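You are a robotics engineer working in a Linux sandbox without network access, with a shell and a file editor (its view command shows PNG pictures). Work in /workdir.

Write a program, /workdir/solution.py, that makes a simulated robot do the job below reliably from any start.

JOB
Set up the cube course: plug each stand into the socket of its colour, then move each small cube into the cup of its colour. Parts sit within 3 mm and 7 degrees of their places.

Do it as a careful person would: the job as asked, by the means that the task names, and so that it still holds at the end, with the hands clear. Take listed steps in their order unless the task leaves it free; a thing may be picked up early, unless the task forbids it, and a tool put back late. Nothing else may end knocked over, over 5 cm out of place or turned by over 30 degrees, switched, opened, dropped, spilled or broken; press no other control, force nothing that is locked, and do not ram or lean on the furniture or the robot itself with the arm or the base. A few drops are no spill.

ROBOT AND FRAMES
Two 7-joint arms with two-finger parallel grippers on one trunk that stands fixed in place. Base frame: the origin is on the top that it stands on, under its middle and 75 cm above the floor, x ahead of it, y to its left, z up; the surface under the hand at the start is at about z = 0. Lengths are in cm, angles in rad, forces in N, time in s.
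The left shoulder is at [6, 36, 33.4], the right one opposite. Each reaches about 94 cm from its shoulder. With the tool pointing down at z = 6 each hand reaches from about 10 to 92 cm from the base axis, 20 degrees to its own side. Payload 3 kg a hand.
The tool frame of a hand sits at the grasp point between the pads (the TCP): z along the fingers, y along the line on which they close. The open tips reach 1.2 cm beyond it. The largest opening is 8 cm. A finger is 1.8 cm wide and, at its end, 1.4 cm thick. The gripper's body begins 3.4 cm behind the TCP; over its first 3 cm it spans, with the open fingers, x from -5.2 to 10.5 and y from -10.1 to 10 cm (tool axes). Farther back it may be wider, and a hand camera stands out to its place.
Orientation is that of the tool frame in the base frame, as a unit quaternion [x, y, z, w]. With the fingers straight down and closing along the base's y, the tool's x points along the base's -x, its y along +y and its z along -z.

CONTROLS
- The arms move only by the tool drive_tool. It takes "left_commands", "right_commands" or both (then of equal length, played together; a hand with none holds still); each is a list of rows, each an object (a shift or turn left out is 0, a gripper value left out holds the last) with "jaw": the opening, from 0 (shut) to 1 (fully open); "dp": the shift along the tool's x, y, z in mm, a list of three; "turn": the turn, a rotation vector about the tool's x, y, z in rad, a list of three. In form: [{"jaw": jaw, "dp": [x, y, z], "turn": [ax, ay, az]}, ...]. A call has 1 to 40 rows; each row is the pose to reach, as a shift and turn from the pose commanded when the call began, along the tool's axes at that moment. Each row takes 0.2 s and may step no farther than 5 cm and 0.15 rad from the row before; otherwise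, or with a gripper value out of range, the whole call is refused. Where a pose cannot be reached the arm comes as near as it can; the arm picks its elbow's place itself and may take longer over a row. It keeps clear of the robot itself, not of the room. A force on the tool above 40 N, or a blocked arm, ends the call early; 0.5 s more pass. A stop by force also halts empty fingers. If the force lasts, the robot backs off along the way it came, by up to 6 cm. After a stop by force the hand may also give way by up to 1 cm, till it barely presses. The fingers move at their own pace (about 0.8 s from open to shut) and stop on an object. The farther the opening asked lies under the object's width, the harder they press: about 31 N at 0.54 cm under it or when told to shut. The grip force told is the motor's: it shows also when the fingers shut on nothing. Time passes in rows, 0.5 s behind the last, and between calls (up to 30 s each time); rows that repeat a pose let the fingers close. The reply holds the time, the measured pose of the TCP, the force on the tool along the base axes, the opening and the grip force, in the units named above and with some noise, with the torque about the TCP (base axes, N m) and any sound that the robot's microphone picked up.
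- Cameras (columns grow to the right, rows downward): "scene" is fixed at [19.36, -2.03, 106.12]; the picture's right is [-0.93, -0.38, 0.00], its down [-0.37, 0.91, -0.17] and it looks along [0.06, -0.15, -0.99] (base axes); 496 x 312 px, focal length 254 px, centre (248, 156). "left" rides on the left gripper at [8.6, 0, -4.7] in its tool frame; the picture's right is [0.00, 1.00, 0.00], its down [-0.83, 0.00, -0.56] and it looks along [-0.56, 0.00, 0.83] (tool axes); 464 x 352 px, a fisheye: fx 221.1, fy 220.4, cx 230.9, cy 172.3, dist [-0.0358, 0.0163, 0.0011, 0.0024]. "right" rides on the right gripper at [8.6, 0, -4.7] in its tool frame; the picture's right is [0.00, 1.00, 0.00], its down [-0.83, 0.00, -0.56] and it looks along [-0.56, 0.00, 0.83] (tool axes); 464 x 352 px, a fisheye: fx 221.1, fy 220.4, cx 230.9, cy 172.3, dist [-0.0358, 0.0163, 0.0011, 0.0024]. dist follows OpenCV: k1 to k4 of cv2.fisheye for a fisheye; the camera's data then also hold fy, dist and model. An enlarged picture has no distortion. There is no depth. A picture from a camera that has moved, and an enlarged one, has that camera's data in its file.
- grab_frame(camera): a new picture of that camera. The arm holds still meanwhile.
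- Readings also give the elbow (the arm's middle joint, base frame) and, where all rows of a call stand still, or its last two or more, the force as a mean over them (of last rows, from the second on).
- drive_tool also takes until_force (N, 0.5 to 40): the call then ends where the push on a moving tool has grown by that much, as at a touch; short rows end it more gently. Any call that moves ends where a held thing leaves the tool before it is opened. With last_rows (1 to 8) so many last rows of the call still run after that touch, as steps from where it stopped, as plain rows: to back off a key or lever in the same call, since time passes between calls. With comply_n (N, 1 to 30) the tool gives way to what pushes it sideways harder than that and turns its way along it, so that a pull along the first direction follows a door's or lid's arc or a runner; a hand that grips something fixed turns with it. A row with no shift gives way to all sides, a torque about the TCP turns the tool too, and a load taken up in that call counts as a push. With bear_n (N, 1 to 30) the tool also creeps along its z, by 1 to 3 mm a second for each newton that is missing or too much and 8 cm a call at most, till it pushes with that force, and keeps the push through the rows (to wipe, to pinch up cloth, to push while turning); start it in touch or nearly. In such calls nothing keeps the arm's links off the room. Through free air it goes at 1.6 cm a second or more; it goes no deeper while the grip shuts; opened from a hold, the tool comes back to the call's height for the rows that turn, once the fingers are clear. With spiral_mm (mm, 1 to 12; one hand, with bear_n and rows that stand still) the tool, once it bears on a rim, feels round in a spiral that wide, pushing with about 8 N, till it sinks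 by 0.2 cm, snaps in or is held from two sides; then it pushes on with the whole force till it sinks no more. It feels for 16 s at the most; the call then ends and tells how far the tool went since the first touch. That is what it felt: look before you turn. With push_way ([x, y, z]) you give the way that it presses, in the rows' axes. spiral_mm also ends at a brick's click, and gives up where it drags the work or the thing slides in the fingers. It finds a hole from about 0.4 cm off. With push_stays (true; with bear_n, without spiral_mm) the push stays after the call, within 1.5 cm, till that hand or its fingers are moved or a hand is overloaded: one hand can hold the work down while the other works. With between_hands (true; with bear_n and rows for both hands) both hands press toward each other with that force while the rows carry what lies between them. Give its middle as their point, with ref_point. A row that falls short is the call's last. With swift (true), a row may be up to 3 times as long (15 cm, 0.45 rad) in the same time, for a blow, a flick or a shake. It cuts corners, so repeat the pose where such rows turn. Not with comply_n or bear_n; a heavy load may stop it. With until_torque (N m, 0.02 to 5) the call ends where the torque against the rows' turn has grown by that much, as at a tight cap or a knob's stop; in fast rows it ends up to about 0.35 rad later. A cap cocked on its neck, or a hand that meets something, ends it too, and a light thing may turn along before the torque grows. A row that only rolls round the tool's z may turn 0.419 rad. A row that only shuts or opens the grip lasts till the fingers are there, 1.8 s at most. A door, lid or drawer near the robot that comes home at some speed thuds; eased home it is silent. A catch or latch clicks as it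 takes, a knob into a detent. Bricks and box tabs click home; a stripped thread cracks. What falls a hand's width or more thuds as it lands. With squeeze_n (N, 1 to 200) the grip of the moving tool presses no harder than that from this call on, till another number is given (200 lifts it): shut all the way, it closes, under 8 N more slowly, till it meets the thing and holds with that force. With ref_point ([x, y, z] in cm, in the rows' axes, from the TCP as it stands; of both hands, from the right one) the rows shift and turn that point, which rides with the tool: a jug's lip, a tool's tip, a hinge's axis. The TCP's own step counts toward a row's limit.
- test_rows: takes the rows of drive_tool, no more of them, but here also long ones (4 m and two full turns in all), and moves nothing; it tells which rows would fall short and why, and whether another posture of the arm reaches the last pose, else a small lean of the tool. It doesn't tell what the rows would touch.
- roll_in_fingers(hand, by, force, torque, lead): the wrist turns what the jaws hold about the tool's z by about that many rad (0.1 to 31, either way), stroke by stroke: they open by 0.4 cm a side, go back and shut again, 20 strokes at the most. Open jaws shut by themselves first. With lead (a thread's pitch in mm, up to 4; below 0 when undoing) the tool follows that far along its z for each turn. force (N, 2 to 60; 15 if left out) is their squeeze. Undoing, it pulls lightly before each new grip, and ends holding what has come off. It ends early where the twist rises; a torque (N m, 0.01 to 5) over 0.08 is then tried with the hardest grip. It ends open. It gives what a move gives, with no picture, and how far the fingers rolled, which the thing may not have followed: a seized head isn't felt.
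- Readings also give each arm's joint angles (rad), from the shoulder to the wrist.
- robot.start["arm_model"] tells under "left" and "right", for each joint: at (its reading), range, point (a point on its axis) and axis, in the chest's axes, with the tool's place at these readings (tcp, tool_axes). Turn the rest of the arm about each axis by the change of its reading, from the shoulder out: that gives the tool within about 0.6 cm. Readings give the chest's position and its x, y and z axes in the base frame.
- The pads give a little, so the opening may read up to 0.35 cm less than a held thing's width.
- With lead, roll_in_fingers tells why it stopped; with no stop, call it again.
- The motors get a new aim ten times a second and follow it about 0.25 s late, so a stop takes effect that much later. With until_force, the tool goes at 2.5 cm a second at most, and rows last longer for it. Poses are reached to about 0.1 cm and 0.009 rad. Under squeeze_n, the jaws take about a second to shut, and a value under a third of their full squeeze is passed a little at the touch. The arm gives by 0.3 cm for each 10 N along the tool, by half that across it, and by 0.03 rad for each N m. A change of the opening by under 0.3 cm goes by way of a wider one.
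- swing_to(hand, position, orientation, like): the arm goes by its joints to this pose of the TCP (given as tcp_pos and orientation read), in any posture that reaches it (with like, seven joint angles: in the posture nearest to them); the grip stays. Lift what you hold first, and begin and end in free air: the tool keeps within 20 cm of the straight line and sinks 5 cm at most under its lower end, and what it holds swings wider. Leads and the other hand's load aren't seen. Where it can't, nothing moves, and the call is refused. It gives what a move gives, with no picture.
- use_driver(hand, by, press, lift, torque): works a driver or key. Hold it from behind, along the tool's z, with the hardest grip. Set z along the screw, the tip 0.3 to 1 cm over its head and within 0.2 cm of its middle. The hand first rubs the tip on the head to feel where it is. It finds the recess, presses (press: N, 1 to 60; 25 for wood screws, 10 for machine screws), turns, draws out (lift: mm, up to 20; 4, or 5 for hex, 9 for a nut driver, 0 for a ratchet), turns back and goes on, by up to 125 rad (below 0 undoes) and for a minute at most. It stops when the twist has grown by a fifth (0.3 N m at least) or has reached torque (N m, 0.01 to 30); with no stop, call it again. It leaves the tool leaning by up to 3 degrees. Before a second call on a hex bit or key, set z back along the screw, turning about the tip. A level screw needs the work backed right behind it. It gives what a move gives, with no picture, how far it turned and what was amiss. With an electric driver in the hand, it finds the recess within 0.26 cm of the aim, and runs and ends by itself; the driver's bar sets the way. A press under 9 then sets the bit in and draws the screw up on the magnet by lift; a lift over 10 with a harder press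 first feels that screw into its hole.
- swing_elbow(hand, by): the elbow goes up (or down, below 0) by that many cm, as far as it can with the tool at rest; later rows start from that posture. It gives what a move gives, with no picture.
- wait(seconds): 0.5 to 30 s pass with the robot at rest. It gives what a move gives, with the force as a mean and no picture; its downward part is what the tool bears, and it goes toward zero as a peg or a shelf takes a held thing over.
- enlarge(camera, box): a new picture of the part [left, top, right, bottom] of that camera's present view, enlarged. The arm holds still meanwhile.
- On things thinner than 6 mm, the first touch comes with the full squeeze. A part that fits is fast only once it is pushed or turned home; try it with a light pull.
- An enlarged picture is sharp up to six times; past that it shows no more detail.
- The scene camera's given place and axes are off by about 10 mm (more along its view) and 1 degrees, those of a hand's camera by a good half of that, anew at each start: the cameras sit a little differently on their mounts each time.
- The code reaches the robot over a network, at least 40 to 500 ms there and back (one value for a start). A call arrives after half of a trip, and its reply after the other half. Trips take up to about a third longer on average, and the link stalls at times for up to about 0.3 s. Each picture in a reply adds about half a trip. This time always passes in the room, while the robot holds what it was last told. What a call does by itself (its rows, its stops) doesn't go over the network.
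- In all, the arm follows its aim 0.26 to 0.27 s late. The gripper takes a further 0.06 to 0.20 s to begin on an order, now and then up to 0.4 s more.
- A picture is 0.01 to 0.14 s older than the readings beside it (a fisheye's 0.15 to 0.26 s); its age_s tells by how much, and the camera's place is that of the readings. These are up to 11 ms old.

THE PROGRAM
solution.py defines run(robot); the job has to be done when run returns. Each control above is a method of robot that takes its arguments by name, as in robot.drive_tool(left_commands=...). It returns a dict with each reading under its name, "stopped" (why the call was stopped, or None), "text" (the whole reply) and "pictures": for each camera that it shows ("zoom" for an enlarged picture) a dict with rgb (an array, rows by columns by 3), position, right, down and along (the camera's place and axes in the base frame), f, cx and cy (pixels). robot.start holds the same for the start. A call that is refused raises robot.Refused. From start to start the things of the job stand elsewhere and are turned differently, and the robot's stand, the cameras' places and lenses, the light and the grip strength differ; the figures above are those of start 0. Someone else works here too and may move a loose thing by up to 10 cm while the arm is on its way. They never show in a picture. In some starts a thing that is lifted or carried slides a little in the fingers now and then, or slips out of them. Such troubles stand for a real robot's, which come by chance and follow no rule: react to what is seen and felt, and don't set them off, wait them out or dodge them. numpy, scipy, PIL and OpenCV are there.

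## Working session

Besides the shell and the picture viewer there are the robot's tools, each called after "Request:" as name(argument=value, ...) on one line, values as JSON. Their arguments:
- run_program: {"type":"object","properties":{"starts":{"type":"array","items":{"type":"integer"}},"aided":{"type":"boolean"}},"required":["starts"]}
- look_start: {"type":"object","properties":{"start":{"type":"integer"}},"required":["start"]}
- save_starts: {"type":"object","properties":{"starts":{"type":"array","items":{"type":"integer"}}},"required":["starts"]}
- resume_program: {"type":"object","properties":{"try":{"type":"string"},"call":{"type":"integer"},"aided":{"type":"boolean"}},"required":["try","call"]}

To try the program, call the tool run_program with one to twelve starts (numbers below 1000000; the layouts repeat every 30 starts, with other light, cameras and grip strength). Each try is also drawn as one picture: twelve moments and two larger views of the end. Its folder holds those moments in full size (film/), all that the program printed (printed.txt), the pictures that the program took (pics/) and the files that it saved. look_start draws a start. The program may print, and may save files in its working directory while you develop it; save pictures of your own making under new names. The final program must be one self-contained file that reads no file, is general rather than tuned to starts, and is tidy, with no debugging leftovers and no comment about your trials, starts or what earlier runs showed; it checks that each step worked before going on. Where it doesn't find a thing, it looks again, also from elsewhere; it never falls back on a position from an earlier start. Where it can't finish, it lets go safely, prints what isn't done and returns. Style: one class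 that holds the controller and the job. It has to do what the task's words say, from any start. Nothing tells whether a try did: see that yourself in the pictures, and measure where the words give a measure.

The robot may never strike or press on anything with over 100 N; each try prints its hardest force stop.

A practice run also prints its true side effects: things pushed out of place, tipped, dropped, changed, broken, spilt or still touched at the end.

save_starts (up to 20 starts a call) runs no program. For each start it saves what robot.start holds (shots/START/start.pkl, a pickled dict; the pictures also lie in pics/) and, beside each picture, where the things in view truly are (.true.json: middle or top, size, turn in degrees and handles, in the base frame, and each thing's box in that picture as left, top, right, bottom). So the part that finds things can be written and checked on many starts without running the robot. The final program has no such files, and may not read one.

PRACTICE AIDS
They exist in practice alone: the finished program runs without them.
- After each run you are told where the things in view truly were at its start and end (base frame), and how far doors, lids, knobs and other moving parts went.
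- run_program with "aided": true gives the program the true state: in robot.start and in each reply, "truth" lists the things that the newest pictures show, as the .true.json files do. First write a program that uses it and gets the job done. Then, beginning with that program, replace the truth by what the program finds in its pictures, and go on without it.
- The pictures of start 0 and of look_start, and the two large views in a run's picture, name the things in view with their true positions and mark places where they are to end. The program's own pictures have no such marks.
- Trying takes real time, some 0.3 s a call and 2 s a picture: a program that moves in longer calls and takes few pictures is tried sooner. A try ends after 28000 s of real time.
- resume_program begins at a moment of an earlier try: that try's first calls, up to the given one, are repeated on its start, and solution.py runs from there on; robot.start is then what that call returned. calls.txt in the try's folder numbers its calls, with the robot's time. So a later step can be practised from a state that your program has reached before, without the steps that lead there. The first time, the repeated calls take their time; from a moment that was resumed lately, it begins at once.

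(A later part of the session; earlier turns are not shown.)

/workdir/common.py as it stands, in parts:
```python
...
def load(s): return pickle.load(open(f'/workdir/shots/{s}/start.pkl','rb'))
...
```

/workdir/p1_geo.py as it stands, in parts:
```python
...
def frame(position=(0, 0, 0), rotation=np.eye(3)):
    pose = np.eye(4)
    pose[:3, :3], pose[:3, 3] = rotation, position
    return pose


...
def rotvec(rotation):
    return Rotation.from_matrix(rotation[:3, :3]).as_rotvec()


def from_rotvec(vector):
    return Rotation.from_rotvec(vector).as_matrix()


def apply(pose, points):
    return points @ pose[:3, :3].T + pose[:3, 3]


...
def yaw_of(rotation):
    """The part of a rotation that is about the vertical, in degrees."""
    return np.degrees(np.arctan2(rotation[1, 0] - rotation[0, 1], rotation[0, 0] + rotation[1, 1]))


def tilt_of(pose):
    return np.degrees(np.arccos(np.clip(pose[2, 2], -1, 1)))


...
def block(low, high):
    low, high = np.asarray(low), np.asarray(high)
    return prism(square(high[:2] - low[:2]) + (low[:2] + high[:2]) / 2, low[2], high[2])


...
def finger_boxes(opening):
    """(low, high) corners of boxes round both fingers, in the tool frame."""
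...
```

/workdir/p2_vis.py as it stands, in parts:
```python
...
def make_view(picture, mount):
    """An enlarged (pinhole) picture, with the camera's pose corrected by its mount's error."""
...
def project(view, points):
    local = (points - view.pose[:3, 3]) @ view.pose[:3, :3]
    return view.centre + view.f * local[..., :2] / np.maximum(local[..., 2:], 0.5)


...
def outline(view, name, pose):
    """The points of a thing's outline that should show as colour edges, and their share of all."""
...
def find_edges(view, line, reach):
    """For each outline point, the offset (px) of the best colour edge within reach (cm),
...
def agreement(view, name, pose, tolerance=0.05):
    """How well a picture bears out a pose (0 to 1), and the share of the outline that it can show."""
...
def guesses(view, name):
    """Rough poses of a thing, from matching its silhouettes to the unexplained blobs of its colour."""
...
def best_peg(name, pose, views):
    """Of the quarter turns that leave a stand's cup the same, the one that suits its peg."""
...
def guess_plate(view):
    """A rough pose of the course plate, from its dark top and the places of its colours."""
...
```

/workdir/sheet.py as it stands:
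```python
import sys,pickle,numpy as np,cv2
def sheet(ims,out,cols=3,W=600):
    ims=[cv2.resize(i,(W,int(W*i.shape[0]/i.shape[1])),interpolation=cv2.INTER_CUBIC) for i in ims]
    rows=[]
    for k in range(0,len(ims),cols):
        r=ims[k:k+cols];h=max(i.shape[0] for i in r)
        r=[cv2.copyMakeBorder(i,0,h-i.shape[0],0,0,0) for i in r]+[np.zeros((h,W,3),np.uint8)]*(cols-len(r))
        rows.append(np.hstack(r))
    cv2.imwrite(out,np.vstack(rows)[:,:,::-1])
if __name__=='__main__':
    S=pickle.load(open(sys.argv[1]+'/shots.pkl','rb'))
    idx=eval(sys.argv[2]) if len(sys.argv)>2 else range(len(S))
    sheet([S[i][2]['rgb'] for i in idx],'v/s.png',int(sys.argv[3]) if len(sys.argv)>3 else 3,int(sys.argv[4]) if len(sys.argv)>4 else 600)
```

View /workdir/start0/pics/000_scene.png

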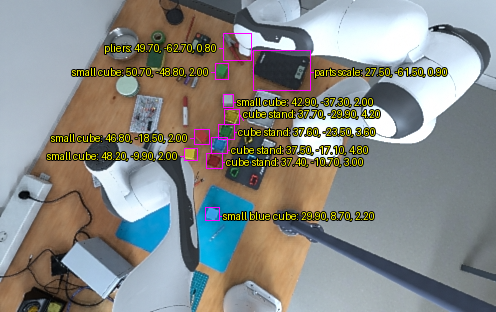

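```bash
cd /workdir && cat > build.sh <<'EOF'
#!/bin/sh
# usage: build.sh [dbg]
cd /workdir
{ cat p1_geo.py; echo; echo; cat p2_vis.py; if [ -f p3_job.py ]; then echo; echo; cat p3_job.py; fi; } > main.py
if [ "$1" = dbg ]; then cat main.py dbg.py > solution.py; elif [ "$1" = final ]; then cp main.py solution.py; fi
EOF
chmod +x build.sh; ./build.sh; cat > t1.py <<'EOF'
import time,pickle
t=time.time()
from main import *
print('import',time.time()-t)
S=pickle.load(open('runs/005_start2/shots.pkl','rb'))
for i,s in enumerate(S): print(i,s[0],s[1],s[2]['rgb'].shape,round(s[2]['f']),s[3]['left_tcp_pos'],s[3]['left_orientation'])
EOF
python3 t1.py; python3 sheet.py runs/005_start2 '[1,8,15,22,29,36]' 3 464
```

```text
import 1.083498239517212Traceback (most recent call last):
  File "/workdir/t1.py", line 6, in <module>
    for i,s in enumerate(S): print(i,s[0],s[1],s[2]['rgb'].shape,round(s[2]['f']),s[3]['left_tcp_pos'],s[3]['left_orientation'])
                                                                                  ~~~~^^^^^^^^^^^^^^^^
KeyError: 'left_tcp_pos'
```

View /workdir/v/s.png

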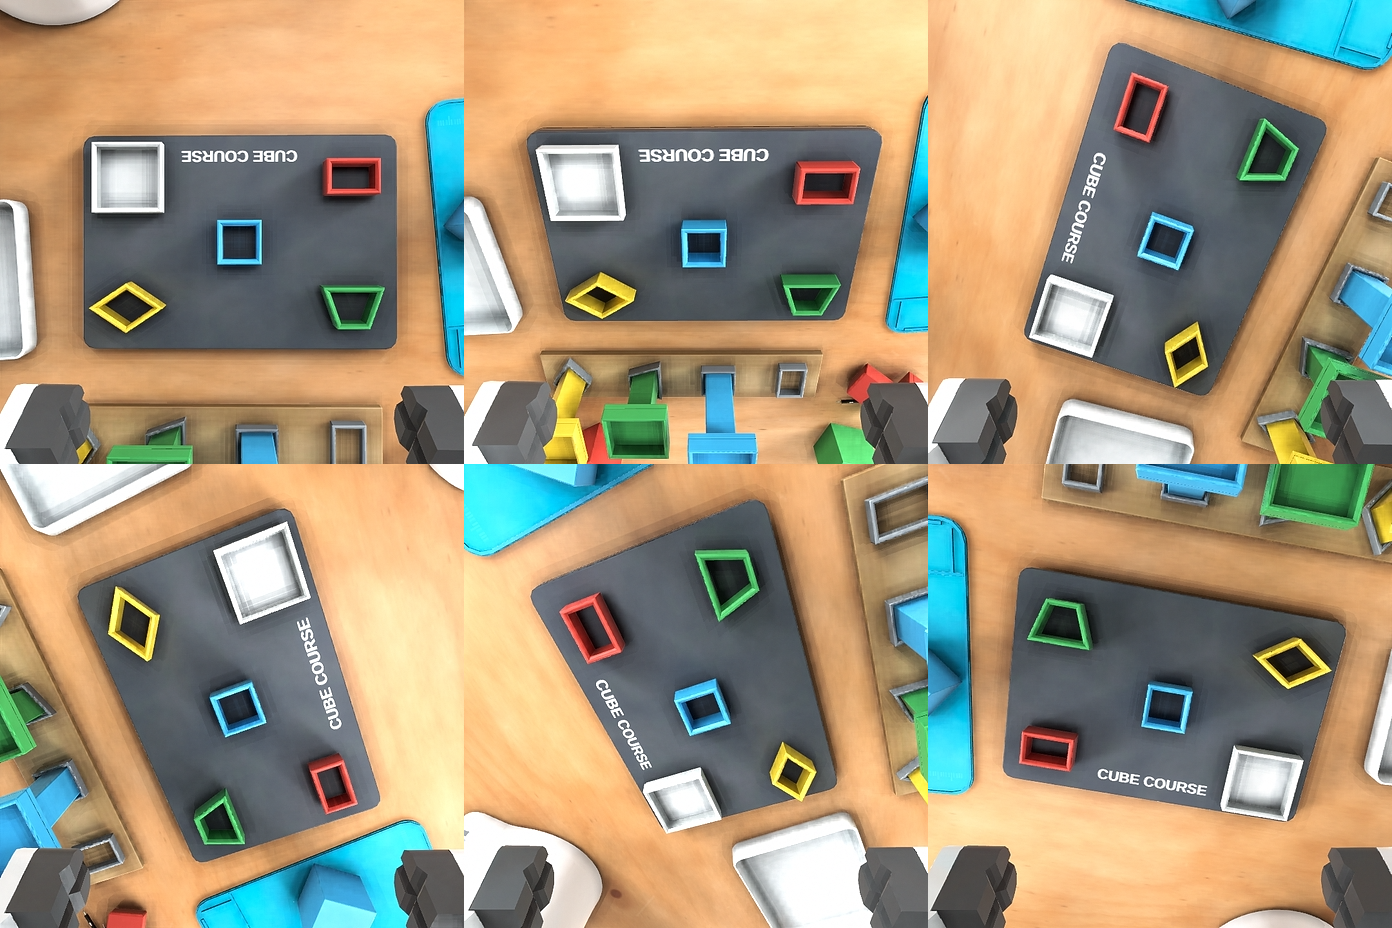

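```bash
cd /workdir && cat e2.py; cat > t1.py <<'EOF'
import time,pickle
t=time.time()
from main import *
print('import',time.time()-t)
S=pickle.load(open('runs/005_start2/shots.pkl','rb'))
print(S[0][3],S[1][3])
print({k:v for k,v in S[0][2].items() if k!='rgb'})
print({k:v for k,v in S[1][2].items() if k!='rgb'})
for i,s in enumerate(S): 
    if i%7<2 or i>41: print(i,s[0],s[1],s[2]['rgb'].shape,round(s[2]['f']))
EOF
python3 t1.py | cut -c1-700
```

```text
import time
def run(robot):
    b=B(robot)
    t0=time.time()
    b.go('right',[40,-70,35],DOWN)
    b.go('left',[35,-10,25],DOWN)
    r=b.test('left',[([35,-10,20],DOWN)]); print({k:v for k,v in r.items()})
    for t in ([45,-35,7],[45,-35,18],[50,-35,3],[55,-30,3],[60,-15,3],[20,-30,4],[34,-30,7],[20,-10,4],[16,1,3],[40,-45,3]):
      o=[]
      for y in (0,90,-90,179,-179):
        r=b.test('left',[([t[0],t[1],20],Rz(y/2)@DOWN),(t,Rz(y)@DOWN)])
        o.append(r['text'].split('(')[-1][:70] if 'short' in r['text'] else 'ok')
      print(t,o)
    print(r, time.time()-t0)
    C=np.array([29,-22.5,1.5])
    for yaw,lean in ((0,34),(0,5),(-70,20),(70,20),(-110,5),(-170,20)):
        b.look('left',C,27,yaw,lean)
        b.snap('left',None,'full')
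        b.zoom_at('left',C,13,'board')
        for d in ([4.5,7.6,0],[4.5,-7.6,0],[-4.5,7.6,0],[-4.5,-7.6,0],[0,0,0]):
            b.zoom_at('left',C+d,4.5,'sock')
    print(time.time()-t0)
    for yaw,lean in ((-90,-10),(0,-15),(0,15),(-50,0)):
        b.look('left',[43.5,-24.5,4],27,yaw,lean)
        for y in (-14.9,-21.3,-27.7,-34.1):
            b.zoom_at('left',[43.5,y,4.5],5.5,'stand')
        b.zoom_at('left',[44.4,-7.1,2],4.5,'red')
    b.snap('left',[60,200,230,352],'finger');b.snap('left',[230,200,400,352],'finger')
import 0.7706742286682129
{'stopped': None, 'text': 'taken', 'taken': ''} {'stopped': None, 'text': '1.79 times; it has an f, cx and cy of its own', '1.79 times; it has an f, cx and cy of its own': ''}
{'position': array([ 29.08, -22.39,  28.53]), 'right': array([ 3.0e-04,  1.0e+00, -4.5e-03]), 'down': array([ 1.0e+00, -3.0e-04,  5.1e-03]), 'along': array([ 0.0051, -0.0045, -1.    ]), 'f': 221.1, 'cx': 230.9, 'cy': 172.3, 'fy': 220.4, 'dist': array([-0.0358,  0.0163,  0.0011,  0.0024]), 'model': 'fisheye', 'age_s': 0.21}
{'position': array([ 29.08, -22.39,  28.53]), 'right': array([ 3.0e-04,  1.0e+00, -4.5e-03]), 'down': array([ 1.0e+00, -2.0e-04,  5.2e-03]), 'along': array([ 0.0052, -0.0045, -1.    ]), 'f': 395.4, 'cx': 232.9, 'cy': 236.5, 'age_s': 0.234}
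0 full left (352, 464, 3) 221
1 board left (464, 464, 3) 395
7 full left (352, 464, 3) 221
8 board left (464, 464, 3) 395
14 full left (352, 464, 3) 221
15 board left (464, 464, 3) 395
21 full left (352, 464, 3) 221
22 board left (464, 464, 3) 395
28 full left (352, 464, 3) 221
29 board left (464, 464, 3) 395
35 full left (352, 464, 3) 221
36 board left (464, 464, 3) 396
42 stand left (464, 464, 3) 728
43 stand left (464, 464, 3) 970
44 stand left (464, 464, 3) 1170
45 stand left (464, 464, 3) 1336
46 red left (464, 464, 3) 826
47 stand left (464, 464, 3) 1012
48 stand left (464, 464, 3) 1074
49 stand left (464, 464, 3) 1071
50 stand left (464, 464, 3) 999
51 red left (464, 464, 3) 1221
52 stand left (464, 464, 3) 1000
53 stand left (464, 464, 3) 1061
54 stand left (464, 464, 3) 1061
55 stand left (464, 464, 3) 997
56 red left (464, 464, 3) 1213
57 stand left (464, 464, 3) 821
58 stand left (464, 464, 3) 1005
59 stand left (464, 464, 3) 1121
60 stand left (464, 464, 3) 1204
61 red left (464, 464, 3) 797
62 finger left (464, 464, 3) 217
63 finger left (464, 464, 3) 216
```

```bash
cd /workdir && cat > t1.py <<'EOF'
import time,pickle
from main import *
S=pickle.load(open('runs/005_start2/shots.pkl','rb'))
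for i in (0,1,2,3,42,45,46,62): print({k:v for k,v in S[i][2].items() if k!='rgb'})
EOF
python3 t1.py | cut -c1-700
```

```text
{'position': array([ 29.08, -22.39,  28.53]), 'right': array([ 3.0e-04,  1.0e+00, -4.5e-03]), 'down': array([ 1.0e+00, -3.0e-04,  5.1e-03]), 'along': array([ 0.0051, -0.0045, -1.    ]), 'f': 221.1, 'cx': 230.9, 'cy': 172.3, 'fy': 220.4, 'dist': array([-0.0358,  0.0163,  0.0011,  0.0024]), 'model': 'fisheye', 'age_s': 0.21}
{'position': array([ 29.08, -22.39,  28.53]), 'right': array([ 3.0e-04,  1.0e+00, -4.5e-03]), 'down': array([ 1.0e+00, -2.0e-04,  5.2e-03]), 'along': array([ 0.0052, -0.0045, -1.    ]), 'f': 395.4, 'cx': 232.9, 'cy': 236.5, 'age_s': 0.234}
{'position': array([ 29.08, -22.39,  28.53]), 'right': array([ 2.0e-04,  1.0e+00, -4.5e-03]), 'down': array([ 1.0e+00, -2.0e-04,  5.3e-03]), 'along': array([ 0.0053, -0.0045, -1.    ]), 'f': 1266.5, 'cx': -145.0, 'cy': 15.3, 'age_s': 0.234}
{'position': array([ 29.08, -22.38,  28.53]), 'right': array([ 3.0e-04,  1.0e+00, -4.5e-03]), 'down': array([ 1.0e+00, -2.0e-04,  5.4e-03]), 'along': array([ 0.0054, -0.0045, -1.    ]), 'f': 1264.5, 'cx': 607.0, 'cy': 15.6, 'age_s': 0.214}
{'position': array([43.55, -5.63, 23.34]), 'right': array([1.0e+00, 5.0e-04, 3.6e-03]), 'down': array([-0.0022, -0.7181,  0.6959]), 'along': array([ 0.0029, -0.6959, -0.7181]), 'f': 728.0, 'cx': 235.5, 'cy': 501.1, 'age_s': 0.212}
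{'position': array([43.55, -5.63, 23.34]), 'right': array([1.0e+00, 4.0e-04, 3.6e-03]), 'down': array([-0.0022, -0.7182,  0.6959]), 'along': array([ 0.0029, -0.6959, -0.7182]), 'f': 1336.1, 'cx': 237.8, 'cy': -71.0, 'age_s': 0.209}
{'position': array([43.55, -5.63, 23.34]), 'right': array([1.0e+00, 5.0e-04, 3.5e-03]), 'down': array([-0.0022, -0.7181,  0.6959]), 'along': array([ 0.0029, -0.6959, -0.7181]), 'f': 826.0, 'cx': 181.9, 'cy': 887.0, 'age_s': 0.213}
{'position': array([ 33.81, -12.74,  26.41]), 'right': array([ 0.7664,  0.6423, -0.0028]), 'down': array([ 0.5331, -0.6337,  0.5605]), 'along': array([ 0.3582, -0.4311, -0.8281]), 'f': 216.8, 'cx': 464.7, 'cy': -1.1, 'age_s': 0.225}
```

```bash
cd /workdir && cat > dv.py <<'EOF'
from main import *
from sheet import sheet
import pickle,time
np.set_printoptions(precision=3,suppress=True,linewidth=160)
CAM=frame((8.6,0,-4.7),Rotation.from_matrix(np.array([[0,1,0],[-.827,0,-.562],[-.562,0,.827]]).T).as_matrix())
def own(view,opening=8):
    tool=view.nominal@np.linalg.inv(CAM)
    return apply(tool,np.array([block(*b) for b in finger_boxes(opening)]))
def draw(view,things,k=2):
    im=cv2.resize(np.clip(view.rgb,0,255).astype(np.uint8),None,fx=k,fy=k,interpolation=cv2.INTER_CUBIC)
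    for s in view.own:
        h=cv2.convexHull(np.int32(np.clip(project(view,s),-3000,3000)*k)); cv2.polylines(im,[h],True,(255,0,255),1)
    for name,pose in things.items():
        line=outline(view,name,pose)
        if len(line.points)<1: continue
        off,clear=find_edges(view,line,0.15)
        for p,c in zip(line.pixels,clear):
            q=(p+.5)*k-.5
            cv2.circle(im,(int(q[0]*16),int(q[1]*16)),20,(255,255,255) if c else (255,0,255),-1,cv2.LINE_AA,4)
            cv2.circle(im,(int(q[0]*16),int(q[1]*16)),10,(0,0,0),-1,cv2.LINE_AA,4)
    return im
def desc(p): return '%s yaw %.2f tilt %.2f'%(p[:3,3],yaw_of(p),tilt_of(p))
EOF
cat > t1.py <<'EOF'
from dv import *
S=pickle.load(open('runs/005_start2/shots.pkl','rb'))
V=[]
for i in (1,8,15,22,29,36):
    t=time.time()
    v=make_view(S[i][2],np.eye(4)); v.own=own(v); t1=time.time()
    g=guess_plate(v); t2=time.time()
    p=fit(PLATE,g,[v],[2,2,1,.03,.03,.2],(1.0,0.6,0.3,0.15,0.1)); t3=time.time()
    print(desc(g),'|',desc(p),agreement(v,PLATE,p),'%.2f %.2f %.2f'%(t1-t,t2-t1,t3-t2))
    V.append(v); v.p=p
for idx in ([0,1,2,3,4,5],[0,2,3],[1,3,4],[1,2,5],[0,4],[3,4],[0,1]):
    W=[V[i] for i in idx]
    for v in W: v.pose=v.nominal
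    p=frame((29,-22.5,0))
    p=fit(PLATE,p,W,[2,2,.1,.004,.004,.2],(1.0,0.8,0.5,0.3,0.15,0.1),calibrate=True)
    m=np.linalg.inv(W[0].nominal)@W[0].pose
    print(idx,desc(p),m[:3,3],rotvec(m)*1000,np.array([agreement(v,PLATE,p)[0] for v in W]))
    if len(idx)==6: sheet([draw(v,{PLATE:p}) for v in W],'v/s.png',3,600)
EOF
python3 t1.py
```

```text
[ 29.904 -22.083   0.   ] yaw 0.00 tilt 0.00 | [ 29.573 -22.083  -0.32 ] yaw 0.02 tilt 0.24 (np.float64(0.9084207190118916), np.float64(1.0)) 0.14 0.48 0.09
[ 29.315 -22.097   0.   ] yaw 0.00 tilt 0.00 | [ 29.681 -22.055  -0.036] yaw 0.43 tilt 0.49 (np.float64(0.973633590078079), np.float64(1.0)) 0.09 0.47 0.07
[ 29.746 -22.81    0.   ] yaw 4.00 tilt 0.00 | [ 29.61  -22.858  -0.199] yaw 0.18 tilt 0.27 (np.float64(0.9567637068897149), np.float64(1.0)) 0.04 0.40 0.09
[ 29.155 -21.757   0.   ] yaw 4.00 tilt 0.00 | [ 28.904 -21.751  -0.184] yaw 0.16 tilt 0.63 (np.float64(0.9639844229523626), np.float64(1.0)) 0.05 0.48 0.07
[ 29.229 -23.122   0.   ] yaw 0.00 tilt 0.00 | [ 29.183 -23.179  -0.105] yaw 0.28 tilt 0.69 (np.float64(0.9548524498351358), np.float64(1.0)) 0.07 0.48 0.09
[ 28.769 -22.938   0.   ] yaw 4.00 tilt 0.00 | [ 28.516 -22.927  -0.204] yaw 0.21 tilt 1.01 (np.float64(0.9480495640677195), np.float64(1.0)) 0.04 0.50 0.09
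[0, 1, 2, 3, 4, 5] [ 29.053 -22.44    0.006] yaw 0.14 tilt 0.19 [-0.135 -0.373 -0.351] [ 5.272 -8.507 -1.609] [0.904 0.972 0.954 0.964 0.951 0.94 ]
[0, 2, 3] [ 29.059 -22.438   0.035] yaw 0.12 tilt 0.11 [-0.205 -0.373 -0.365] [ 4.902 -5.775 -0.888] [0.907 0.955 0.962]
[1, 3, 4] [ 29.061 -22.432   0.009] yaw -0.02 tilt 0.12 [-0.114 -0.353 -0.365] [ 5.837 -9.172  1.474] [0.974 0.964 0.952]
[1, 2, 5] [ 29.048 -22.438   0.014] yaw 0.10 tilt 0.20 [-0.087 -0.384 -0.355] [  5.052 -10.46   -0.517] [0.974 0.954 0.946]
[0, 4] [ 29.062 -22.449  -0.002] yaw 0.15 tilt 0.08 [-0.181 -0.322 -0.356] [ 6.623 -6.467 -1.701] [0.904 0.953]
[3, 4] [ 29.06  -22.433  -0.002] yaw 0.04 tilt 0.07 [-0.153 -0.31  -0.371] [ 7.511 -7.718  0.352] [0.962 0.954]
[0, 1] [ 29.063 -22.369   0.029] yaw 0.38 tilt 0.13 [-0.047 -0.462 -0.357] [ 1.49  -8.904 -5.26 ] [0.908 0.971]
```

View /workdir/v/s.png

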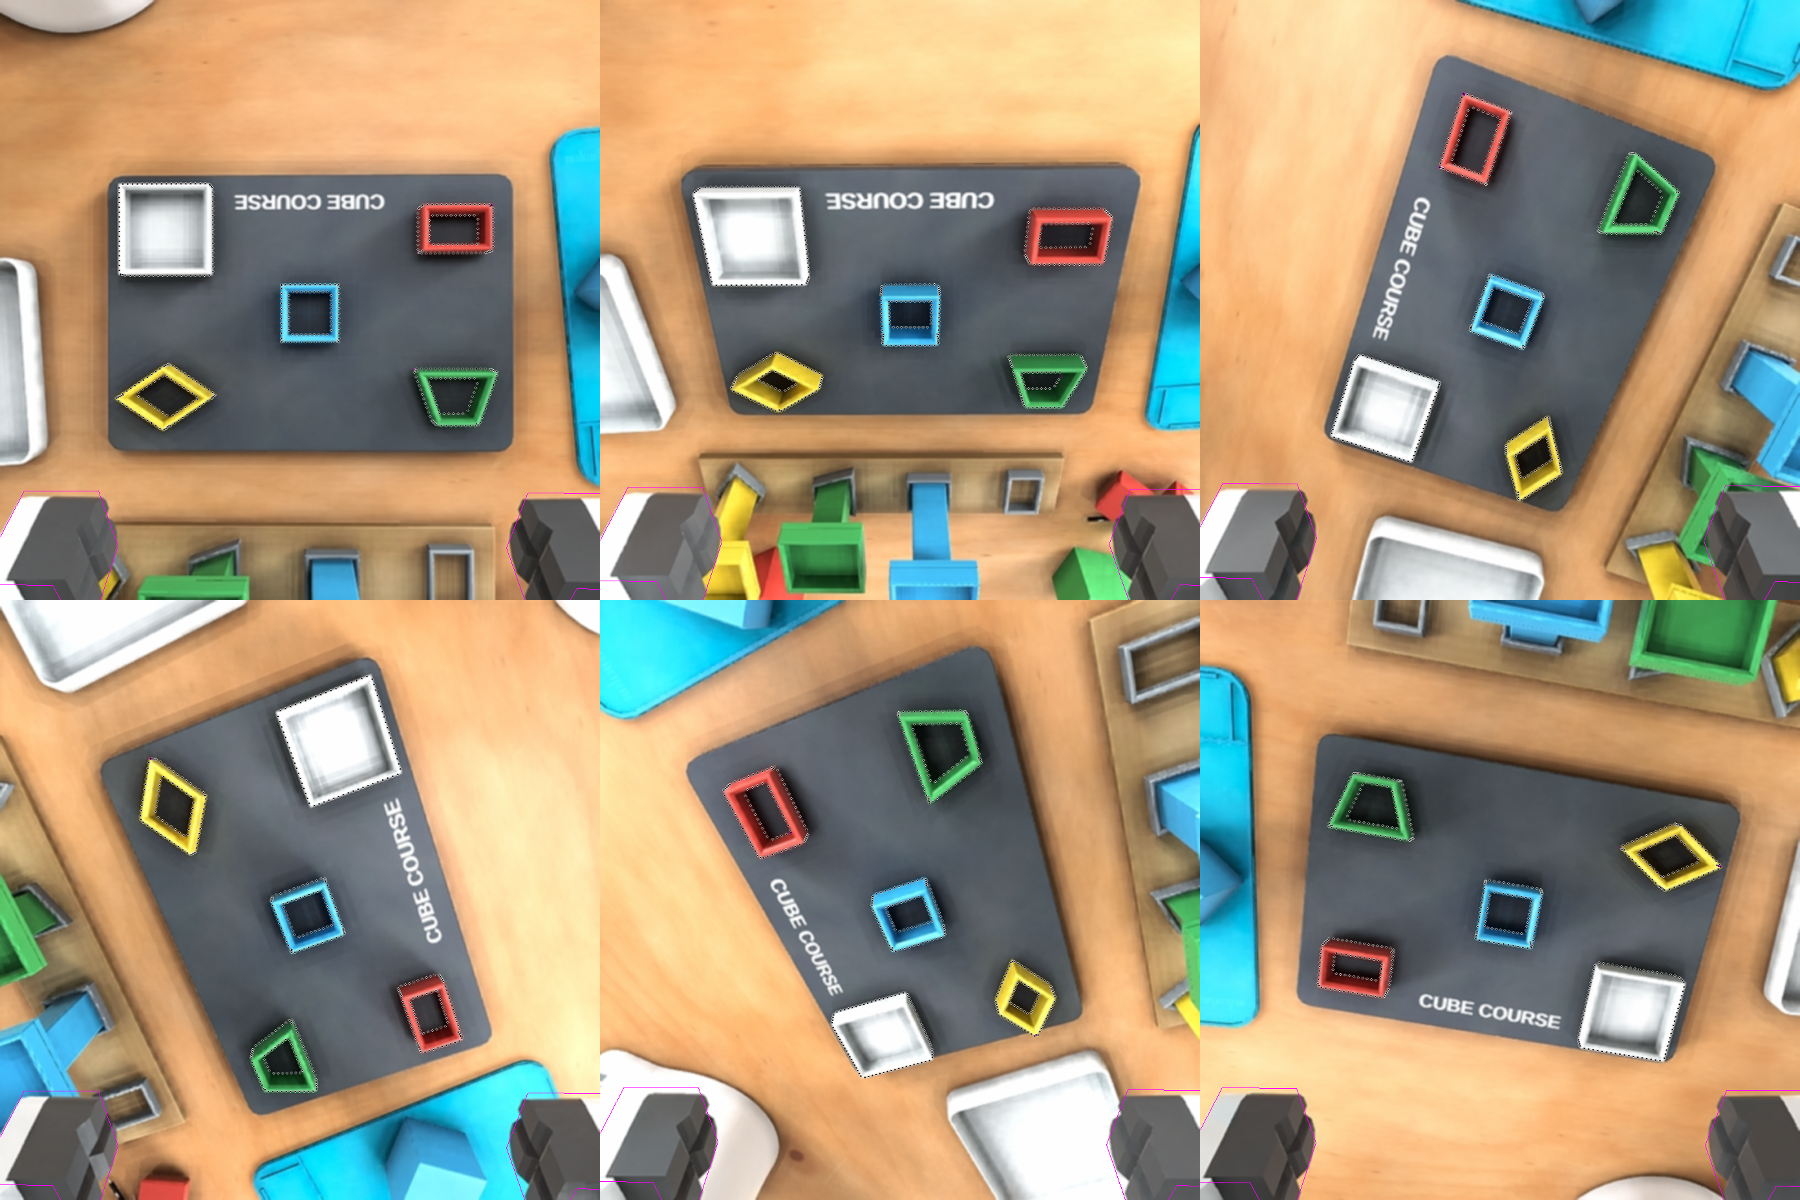

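```bash
cd /workdir && cat > t1.py <<'EOF'
from dv import *
S=pickle.load(open('runs/005_start2/shots.pkl','rb'))
V=[]
for k in range(6):
  for j in range(2,7):
    v=make_view(S[7*k+j][2],np.eye(4)); v.own=own(v); V.append(v)
m0=frame((-.2,-.37,-.36),from_rotvec([.005,-.006,-.002]))
for v in V: v.pose=v.nominal@m0
p=frame((29.05,-22.44,0))
p=fit(PLATE,p,V,[2,2,.1,.004,.004,.2],(0.3,0.15,0.1,0.06),calibrate=True)
m=np.linalg.inv(V[0].nominal)@V[0].pose
print(desc(p),rotvec(p)*1000,m[:3,3],rotvec(m)*1000)
for i,v in enumerate(V):
    line=outline(v,PLATE,p); off,clear=find_edges(v,line,0.1); e=off/line.scale
    A=line.outward[clear]; s=np.linalg.lstsq(np.c_[A,np.ones(len(A))],e[clear],rcond=None)[0]
    print(i//5,i%5,'shift',s,'clear %.2f'%clear.mean(),'rms %.3f'%np.sqrt(np.mean(e[clear]**2)))
sheet([draw(V[i],{PLATE:p}) for i in (0,1,2,5,6,7)],'v/s.png',3,600)
EOF
python3 t1.py
```

```text
[ 29.056 -22.446   0.005] yaw 0.23 tilt 0.26 [-2.745  3.701  4.057] [-0.182 -0.409 -0.361] [ 4.349 -7.41  -3.164]
0 0 shift [-0.015 -0.002  0.   ] clear 1.00 rms 0.014
0 1 shift [-0.021 -0.02  -0.001] clear 1.00 rms 0.028
0 2 shift [-0.015 -0.005  0.004] clear 1.00 rms 0.013
0 3 shift [-0.012 -0.008  0.009] clear 1.00 rms 0.018
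0 4 shift [-0.033 -0.018 -0.006] clear 0.97 rms 0.040
1 0 shift [0.014 0.015 0.002] clear 1.00 rms 0.017
1 1 shift [0.006 0.001 0.002] clear 1.00 rms 0.009
1 2 shift [-0.008 -0.002  0.003] clear 1.00 rms 0.011
1 3 shift [0.006 0.028 0.002] clear 1.00 rms 0.023
1 4 shift [-0.001 -0.011  0.002] clear 1.00 rms 0.017
2 0 shift [ 0.016 -0.005 -0.004] clear 1.00 rms 0.020
2 1 shift [ 0.01  -0.011  0.002] clear 1.00 rms 0.013
2 2 shift [ 0.004  0.005 -0.001] clear 0.99 rms 0.009
2 3 shift [0.006 0.009 0.005] clear 1.00 rms 0.017
2 4 shift [ 0.007 -0.004 -0.001] clear 1.00 rms 0.013
3 0 shift [-0.014  0.017  0.004] clear 1.00 rms 0.018
3 1 shift [ 0.007  0.008 -0.001] clear 1.00 rms 0.010
3 2 shift [-0.006 -0.002  0.001] clear 1.00 rms 0.011
3 3 shift [-0.007  0.006  0.017] clear 1.00 rms 0.018
3 4 shift [-0.004 -0.017 -0.006] clear 0.93 rms 0.028
4 0 shift [-0.008 -0.015 -0.   ] clear 1.00 rms 0.015
4 1 shift [-0.005 -0.027  0.002] clear 1.00 rms 0.018
4 2 shift [ 0.013 -0.025  0.005] clear 1.00 rms 0.022
4 3 shift [-0.016 -0.015 -0.003] clear 1.00 rms 0.018
4 4 shift [ 0.005 -0.028  0.005] clear 1.00 rms 0.021
5 0 shift [-0.001  0.008  0.002] clear 1.00 rms 0.010
5 1 shift [ 0.008  0.004 -0.001] clear 0.94 rms 0.028
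5 2 shift [0.002 0.01  0.006] clear 1.00 rms 0.014
5 3 shift [0.027 0.05  0.004] clear 1.00 rms 0.042
5 4 shift [0.009 0.012 0.003] clear 1.00 rms 0.011
```

View /workdir/v/s.png

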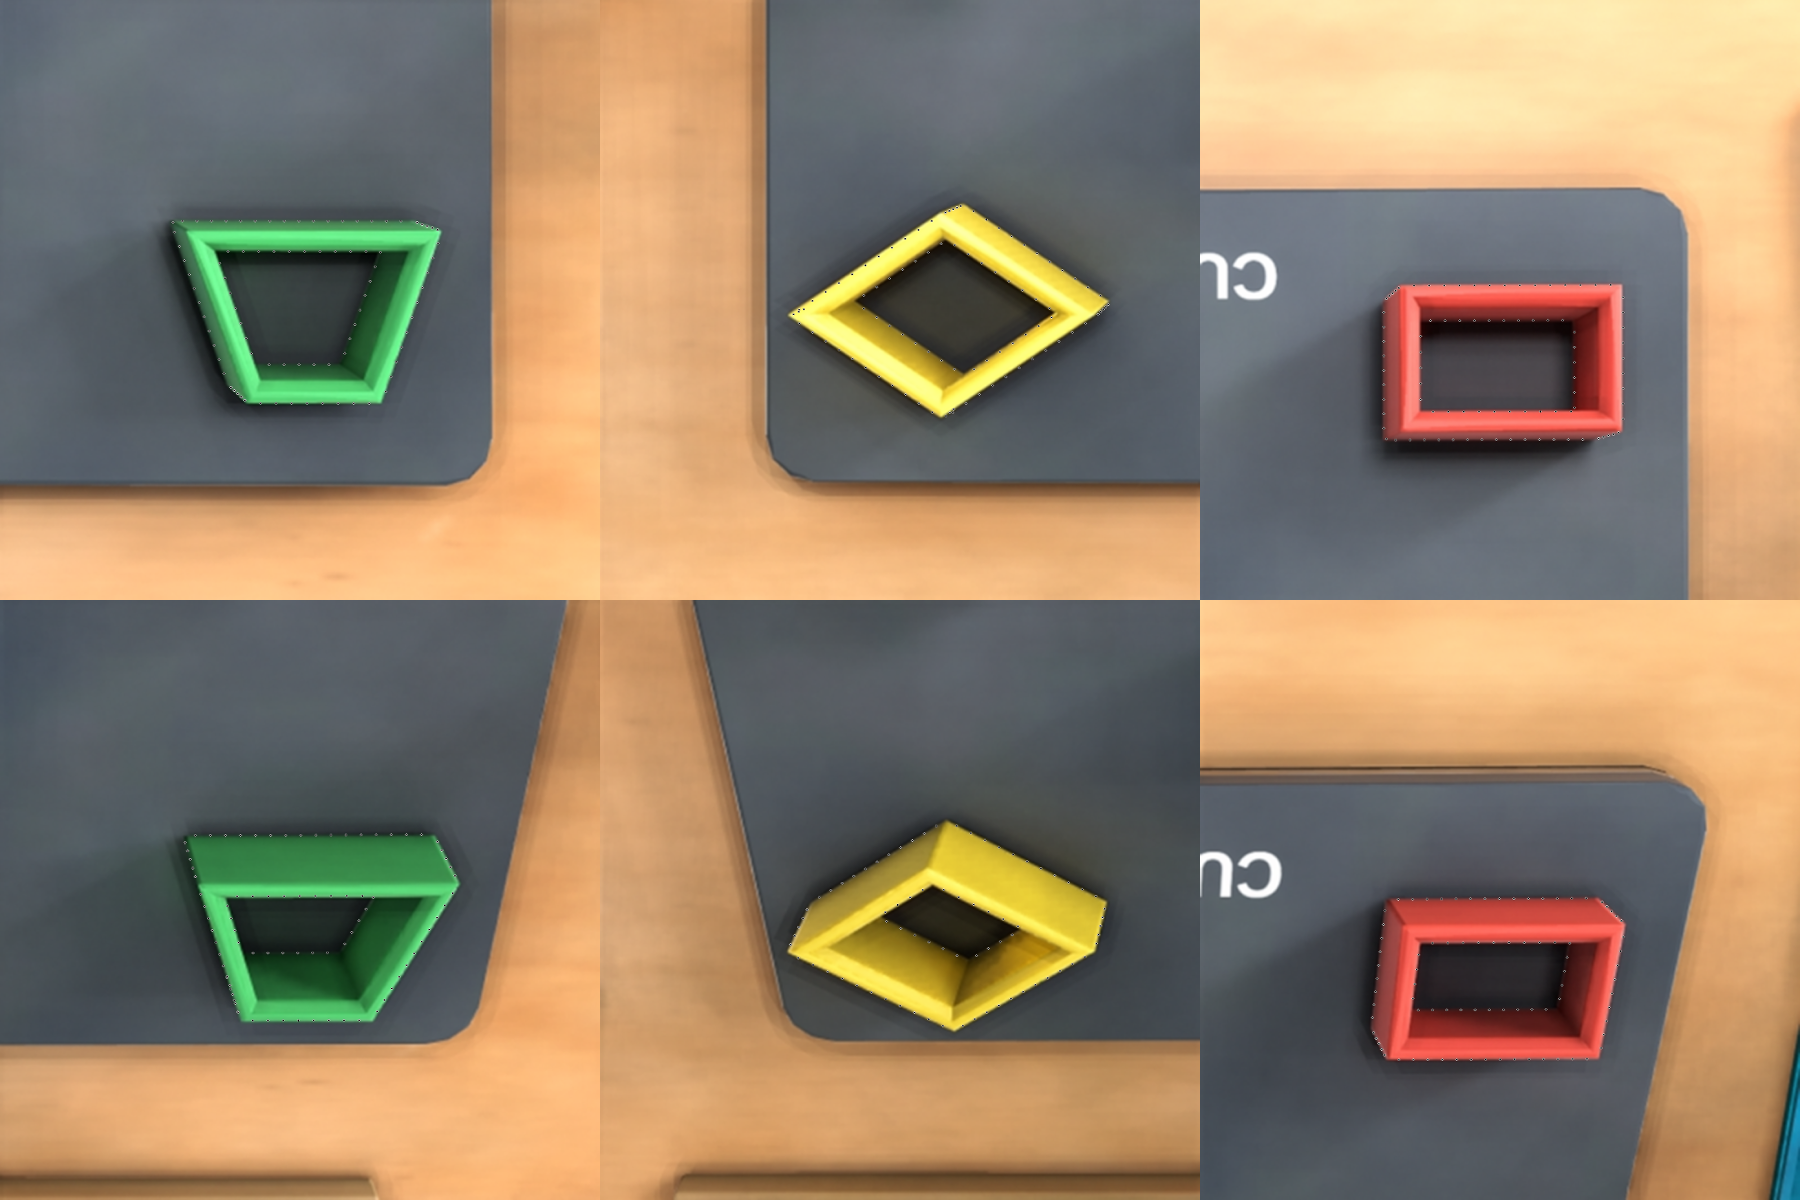

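```bash
cd /workdir && cat > t1.py <<'EOF'
from dv import *
S=pickle.load(open('runs/005_start2/shots.pkl','rb'))
m0=frame((-.18,-.4,-.36),from_rotvec([.0045,-.0074,-.003]))
ims=[]
for i in (8,43,44,45,46,48,49,50,51,53,54,55,56,58,59,61):
    v=make_view(S[i][2],m0); v.own=own(v); v.things={PLATE:frame((29.05,-22.44,0))}
    t=time.time(); res=[]
    for name in STANDS+CUBES:
        for g in guesses(v,name):
            p=fit(name,g,[v],[2,2,.6,.15,.15,.3],(0.8,0.5,0.3,0.15,0.1))
            if name in STANDS: p=best_peg(name,p,[v]); p=fit(name,p,[v],[2,2,.6,.15,.15,.3],(0.3,0.15,0.1))
            res.append((agreement(v,name,p),name,p,g))
    res.sort(key=lambda r:-r[0][0]*min(1,r[0][1]+.3))
    print('view',i,'%.2f s'%(time.time()-t))
    for a,name,p,g in res:
        if name not in v.things and a[0]>.5: v.things[name]=p; print('   ',name,np.array(a),desc(p),'| guess',desc(g))
        elif name not in v.things: print('      no',name,np.array(a),desc(p))
    ims.append(draw(v,v.things))
sheet(ims,'v/s.png',4,464)
EOF
python3 t1.py
```

```text
view 8 1.69 s
    ('blue', 'stand') [0.981 0.634] [ 43.429 -21.211   9.158] yaw -0.02 tilt 4.02 | guess [ 44.588 -21.042   8.36 ] yaw 0.00 tilt 0.00
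    ('green', 'stand') [0.846 1.   ] [ 43.693 -27.623   6.52 ] yaw -89.24 tilt 1.01 | guess [ 44.578 -27.83    5.96 ] yaw -90.00 tilt 0.00
    ('yellow', 'stand') [0.934 0.463] [ 43.421 -33.827   8.087] yaw 91.57 tilt 3.74 | guess [ 45.064 -34.44    7.16 ] yaw 90.00 tilt 0.00
    ('green', 'cube') [0.998 0.367] [53.111 -8.603  4.01 ] yaw 72.59 tilt 0.11 | guess [53.322 -8.425  3.99 ] yaw 80.00 tilt 0.00
    ('white', 'cube') [0.638 0.589] [ 33.592 -38.425   3.79 ] yaw 12.28 tilt 27.96 | guess [ 33.458 -39.245   3.99 ] yaw 10.00 tilt 0.00
      no ('blue', 'cube') [0.384 0.522] [ 47.131 -21.037   7.615] yaw 47.20 tilt 2.24
view 43 0.71 s
    ('blue', 'stand') [0.891 0.844] [ 43.57  -21.438   9.088] yaw 0.28 tilt 0.04 | guess [ 43.666 -22.422   8.36 ] yaw 0.00 tilt 0.00
      no ('blue', 'cube') [0.338 0.7  ] [ 43.401 -24.768   7.82 ] yaw 49.61 tilt 9.82
      no ('blue', 'cube') [0.266 0.711] [ 42.145 -29.665   3.982] yaw -8.35 tilt 8.42
view 44 1.35 s
    ('blue', 'stand') [0.999 0.714] [ 43.569 -21.211   9.018] yaw 0.24 tilt 0.12 | guess [ 43.562 -21.89    8.36 ] yaw 0.00 tilt 0.00
    ('white', 'cube') [0.886 0.411] [ 48.906 -41.391   3.799] yaw -3.96 tilt 19.55 | guess [ 49.354 -41.638   3.99 ] yaw 10.00 tilt 0.00
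    ('blue', 'cube') [0.528 1.   ] [ 42.771 -26.892   4.401] yaw -5.82 tilt 17.17 | guess [ 42.598 -28.013   3.99 ] yaw 0.00 tilt 0.00
    ('yellow', 'cube') [0.62  0.411] [ 43.671 -39.43    5.593] yaw -0.29 tilt 2.45 | guess [ 43.575 -42.158   3.99 ] yaw 0.00 tilt 0.00
    ('yellow', 'stand') [0.556 0.425] [ 42.678 -40.711   1.128] yaw -177.22 tilt 110.00 | guess [ 43.391 -40.209   2.478] yaw -174.00 tilt 84.58
view 45 1.06 s
    ('white', 'cube') [0.847 0.544] [ 48.558 -38.34    5.92 ] yaw -3.68 tilt 18.69 | guess [ 49.064 -41.008   3.99 ] yaw 0.00 tilt 0.00
    ('blue', 'stand') [0.997 0.333] [ 43.567 -21.173   9.04 ] yaw 0.33 tilt 0.37 | guess [ 43.38  -22.405   8.36 ] yaw 0.00 tilt 0.00
    ('yellow', 'stand') [0.555 1.   ] [ 44.456 -36.865   4.793] yaw 165.81 tilt 72.37 | guess [ 44.264 -39.894   2.478] yaw 162.00 tilt 84.58
    ('blue', 'cube') [0.663 0.5  ] [ 42.444 -28.061   3.979] yaw 0.27 tilt 0.20 | guess [ 42.5   -28.164   3.99 ] yaw 0.00 tilt 0.00
      no ('yellow', 'cube') [0.446 1.   ] [ 43.61  -37.659   6.737] yaw 51.76 tilt 17.34
view 46 0.52 s
    ('red', 'stand') [0.964 0.873] [45.341 -5.224  2.854] yaw -115.03 tilt 59.58 | guess [45.293 -4.962  2.639] yaw 162.00 tilt 74.39
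      no ('red', 'cube') [0.356 0.789] [45.107 -5.09   6.352] yaw 64.13 tilt 36.86
view 48 1.07 s
    ('green', 'stand') [0.978 0.537] [ 47.821 -27.821   2.602] yaw -177.15 tilt 52.23 | guess [ 46.817 -27.913   2.647] yaw 180.00 tilt 73.64
    ('green', 'cube') [0.98  0.522] [ 49.871 -27.345   3.55 ] yaw -1.04 tilt 20.36 | guess [ 47.837 -27.488   3.99 ] yaw 0.00 tilt 0.00
    ('blue', 'stand') [0.753 0.862] [ 43.752 -21.165   8.889] yaw 0.50 tilt 2.69 | guess [ 44.662 -20.874   8.36 ] yaw 0.00 tilt 0.00
    ('blue', 'cube') [0.665 0.767] [ 46.71  -21.157   8.481] yaw 82.29 tilt 36.85 | guess [ 53.124 -19.896   3.99 ] yaw 60.00 tilt 0.00
view 49 1.50 s
    ('green', 'stand') [0.827 1.   ] [ 43.583 -27.609   6.619] yaw -89.74 tilt 0.35 | guess [ 44.6   -27.807   5.96 ] yaw -90.00 tilt 0.00
    ('yellow', 'stand') [0.967 0.504] [ 44.062 -34.157   7.479] yaw 91.67 tilt 3.84 | guess [ 44.725 -34.392   7.16 ] yaw 90.00 tilt 0.00
    ('green', 'cube') [0.666 1.   ] [ 46.123 -27.815   6.497] yaw 19.51 tilt 32.73 | guess [ 47.992 -28.212   3.99 ] yaw 30.00 tilt 0.00
    ('yellow', 'cube') [0.75  0.544] [ 55.8   -38.238   0.66 ] yaw 2.34 tilt 4.40 | guess [ 49.861 -36.275   3.99 ] yaw 0.00 tilt 0.00
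      no ('red', 'stand') [0.394 1.   ] [ 55.808 -33.309   2.522] yaw 83.29 tilt 46.90
      no ('red', 'stand') [0.23 1.  ] [ 54.741 -33.414   3.33 ] yaw 69.35 tilt 12.38
      no ('red', 'stand') [0.157 1.   ] [ 54.083 -31.383   3.378] yaw -45.56 tilt 40.66
view 50 1.12 s
    ('yellow', 'stand') [0.854 1.   ] [ 43.581 -33.994   7.843] yaw 90.38 tilt 0.45 | guess [ 44.603 -34.405   7.16 ] yaw 90.00 tilt 0.00
    ('yellow', 'cube') [0.644 1.   ] [ 48.354 -35.347   6.241] yaw -11.10 tilt 26.95 | guess [ 50.356 -36.888   3.99 ] yaw 10.00 tilt 0.00
    ('red', 'stand') [0.565 0.491] [ 48.42  -31.986   6.13 ] yaw 79.29 tilt 80.29 | guess [ 53.53  -33.758   2.639] yaw -18.00 tilt 74.39
view 51 0.86 s
    ('red', 'stand') [0.96 1.  ] [45.316 -5.175  2.982] yaw -115.09 tilt 60.77 | guess [45.114 -5.455  2.639] yaw 150.00 tilt 74.39
      no ('red', 'cube') [0.423 1.   ] [43.092 -6.977  4.771] yaw 32.42 tilt 17.03
view 53 0.95 s
    ('blue', 'stand') [0.967 1.   ] [ 43.508 -21.235   9.056] yaw 0.34 tilt 0.20 | guess [ 43.864 -21.141   8.36 ] yaw 0.00 tilt 0.00
    ('blue', 'cube') [0.823 1.   ] [ 43.364 -21.649   9.437] yaw 0.50 tilt 22.92 | guess [ 46.597 -21.075   3.99 ] yaw 0.00 tilt 0.00
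    ('green', 'cube') [0.967 0.489] [ 45.159 -27.282   4.719] yaw -0.51 tilt 13.18 | guess [ 45.056 -27.473   3.99 ] yaw 0.00 tilt 0.00
    ('green', 'stand') [0.919 0.436] [ 43.532 -27.594   6.721] yaw -0.20 tilt 1.51 | guess [ 43.783 -27.66    5.96 ] yaw 0.00 tilt 0.00
view 54 0.98 s
    ('green', 'stand') [0.964 1.   ] [ 43.551 -27.611   6.605] yaw -89.89 tilt 0.64 | guess [ 43.821 -27.616   5.96 ] yaw -90.00 tilt 0.00
    ('green', 'cube') [0.909 1.   ] [ 41.974 -27.106  10.073] yaw -0.13 tilt 14.75 | guess [ 45.057 -27.561   3.99 ] yaw 0.00 tilt 0.00
    ('yellow', 'stand') [0.978 0.5  ] [ 43.571 -33.991   7.838] yaw 90.30 tilt 0.76 | guess [ 43.943 -34.132   7.16 ] yaw 90.00 tilt 0.00
      no ('yellow', 'cube') [0.469 0.5  ] [ 45.92  -34.411   4.297] yaw 0.08 tilt 16.83
view 55 0.62 s
    ('yellow', 'stand') [0.962 1.   ] [ 43.575 -34.015   7.77 ] yaw 90.13 tilt 0.80 | guess [ 43.909 -34.392   7.16 ] yaw 90.00 tilt 0.00
    ('white', 'cube') [0.724 0.767] [ 49.071 -40.808   3.818] yaw 75.65 tilt 0.08 | guess [ 49.162 -40.935   3.99 ] yaw 70.00 tilt 0.00
    ('green', 'stand') [0.878 0.464] [ 45.241 -28.945  -0.607] yaw -78.98 tilt 176.69 | guess [ 45.085 -28.766  -0.04 ] yaw 0.00 tilt 180.00
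    ('yellow', 'cube') [0.663 1.   ] [ 44.095 -34.509   7.495] yaw -0.15 tilt 0.75 | guess [ 45.853 -35.912   3.99 ] yaw 0.00 tilt 0.00
view 56 0.34 s
    ('red', 'stand') [0.968 1.   ] [45.279 -5.191  3.037] yaw 65.02 tilt 60.86 | guess [45.524 -5.087  2.712] yaw 60.00 tilt 65.49
      no ('red', 'cube') [0.187 1.   ] [ 42.471 -10.519   7.756] yaw 64.08 tilt 29.21
view 58 0.83 s
    ('blue', 'stand') [0.966 0.939] [ 43.535 -21.23    8.996] yaw 0.31 tilt 0.38 | guess [ 43.971 -21.722   8.36 ] yaw 0.00 tilt 0.00
    ('blue', 'cube') [0.632 0.9  ] [ 43.897 -21.884   8.434] yaw -2.13 tilt 25.16 | guess [ 47.283 -24.51    3.99 ] yaw 0.00 tilt 0.00
    ('green', 'stand') [0.612 0.619] [ 43.032 -30.093   0.76 ] yaw -159.98 tilt 101.43 | guess [ 43.396 -29.829   2.647] yaw 180.00 tilt 73.64
    ('green', 'cube') [0.616 0.478] [ 45.6   -28.312   5.211] yaw -0.95 tilt 40.82 | guess [ 45.392 -30.943   3.99 ] yaw 0.00 tilt 0.00
view 59 2.11 s
    ('blue', 'stand') [0.99  0.447] [ 43.548 -21.263   8.963] yaw 0.51 tilt 0.41 | guess [ 43.727 -21.719   8.36 ] yaw 0.00 tilt 0.00
    ('red', 'stand') [0.982 0.44 ] [ 51.802 -30.801   4.912] yaw 117.89 tilt 21.86 | guess [ 52.895 -32.37    4.76 ] yaw 120.00 tilt 0.00
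    ('red', 'cube') [0.986 0.367] [ 53.454 -33.22    3.853] yaw 32.17 tilt 7.01 | guess [ 53.654 -33.475   3.99 ] yaw 40.00 tilt 0.00
    ('green', 'cube') [0.615 1.   ] [ 42.619 -26.387   8.205] yaw 83.05 tilt 33.54 | guess [ 45.242 -30.584   3.99 ] yaw 80.00 tilt 0.00
    ('green', 'stand') [0.584 1.   ] [ 43.687 -28.469   6.253] yaw 4.36 tilt 12.75 | guess [ 43.952 -28.474   5.96 ] yaw 0.00 tilt 0.00
    ('blue', 'cube') [0.537 0.733] [ 42.576 -20.856   9.592] yaw 5.85 tilt 30.30 | guess [ 46.168 -24.721   3.99 ] yaw 0.00 tilt 0.00
    ('yellow', 'stand') [0.52  0.647] [ 45.272 -36.329   5.588] yaw 91.26 tilt 6.75 | guess [ 44.284 -35.286   7.16 ] yaw 90.00 tilt 0.00
      no ('yellow', 'cube') [0.259 0.533] [ 46.187 -40.548   3.252] yaw 26.51 tilt 7.67
view 61 0.45 s
    ('red', 'stand') [0.667 1.   ] [45.766 -5.101  2.08 ] yaw -164.73 tilt 69.67 | guess [45.465 -5.288  2.639] yaw 150.00 tilt 74.39
      no ('red', 'cube') [0.246 1.   ] [43.339 -7.406  5.464] yaw 28.27 tilt 17.03
```

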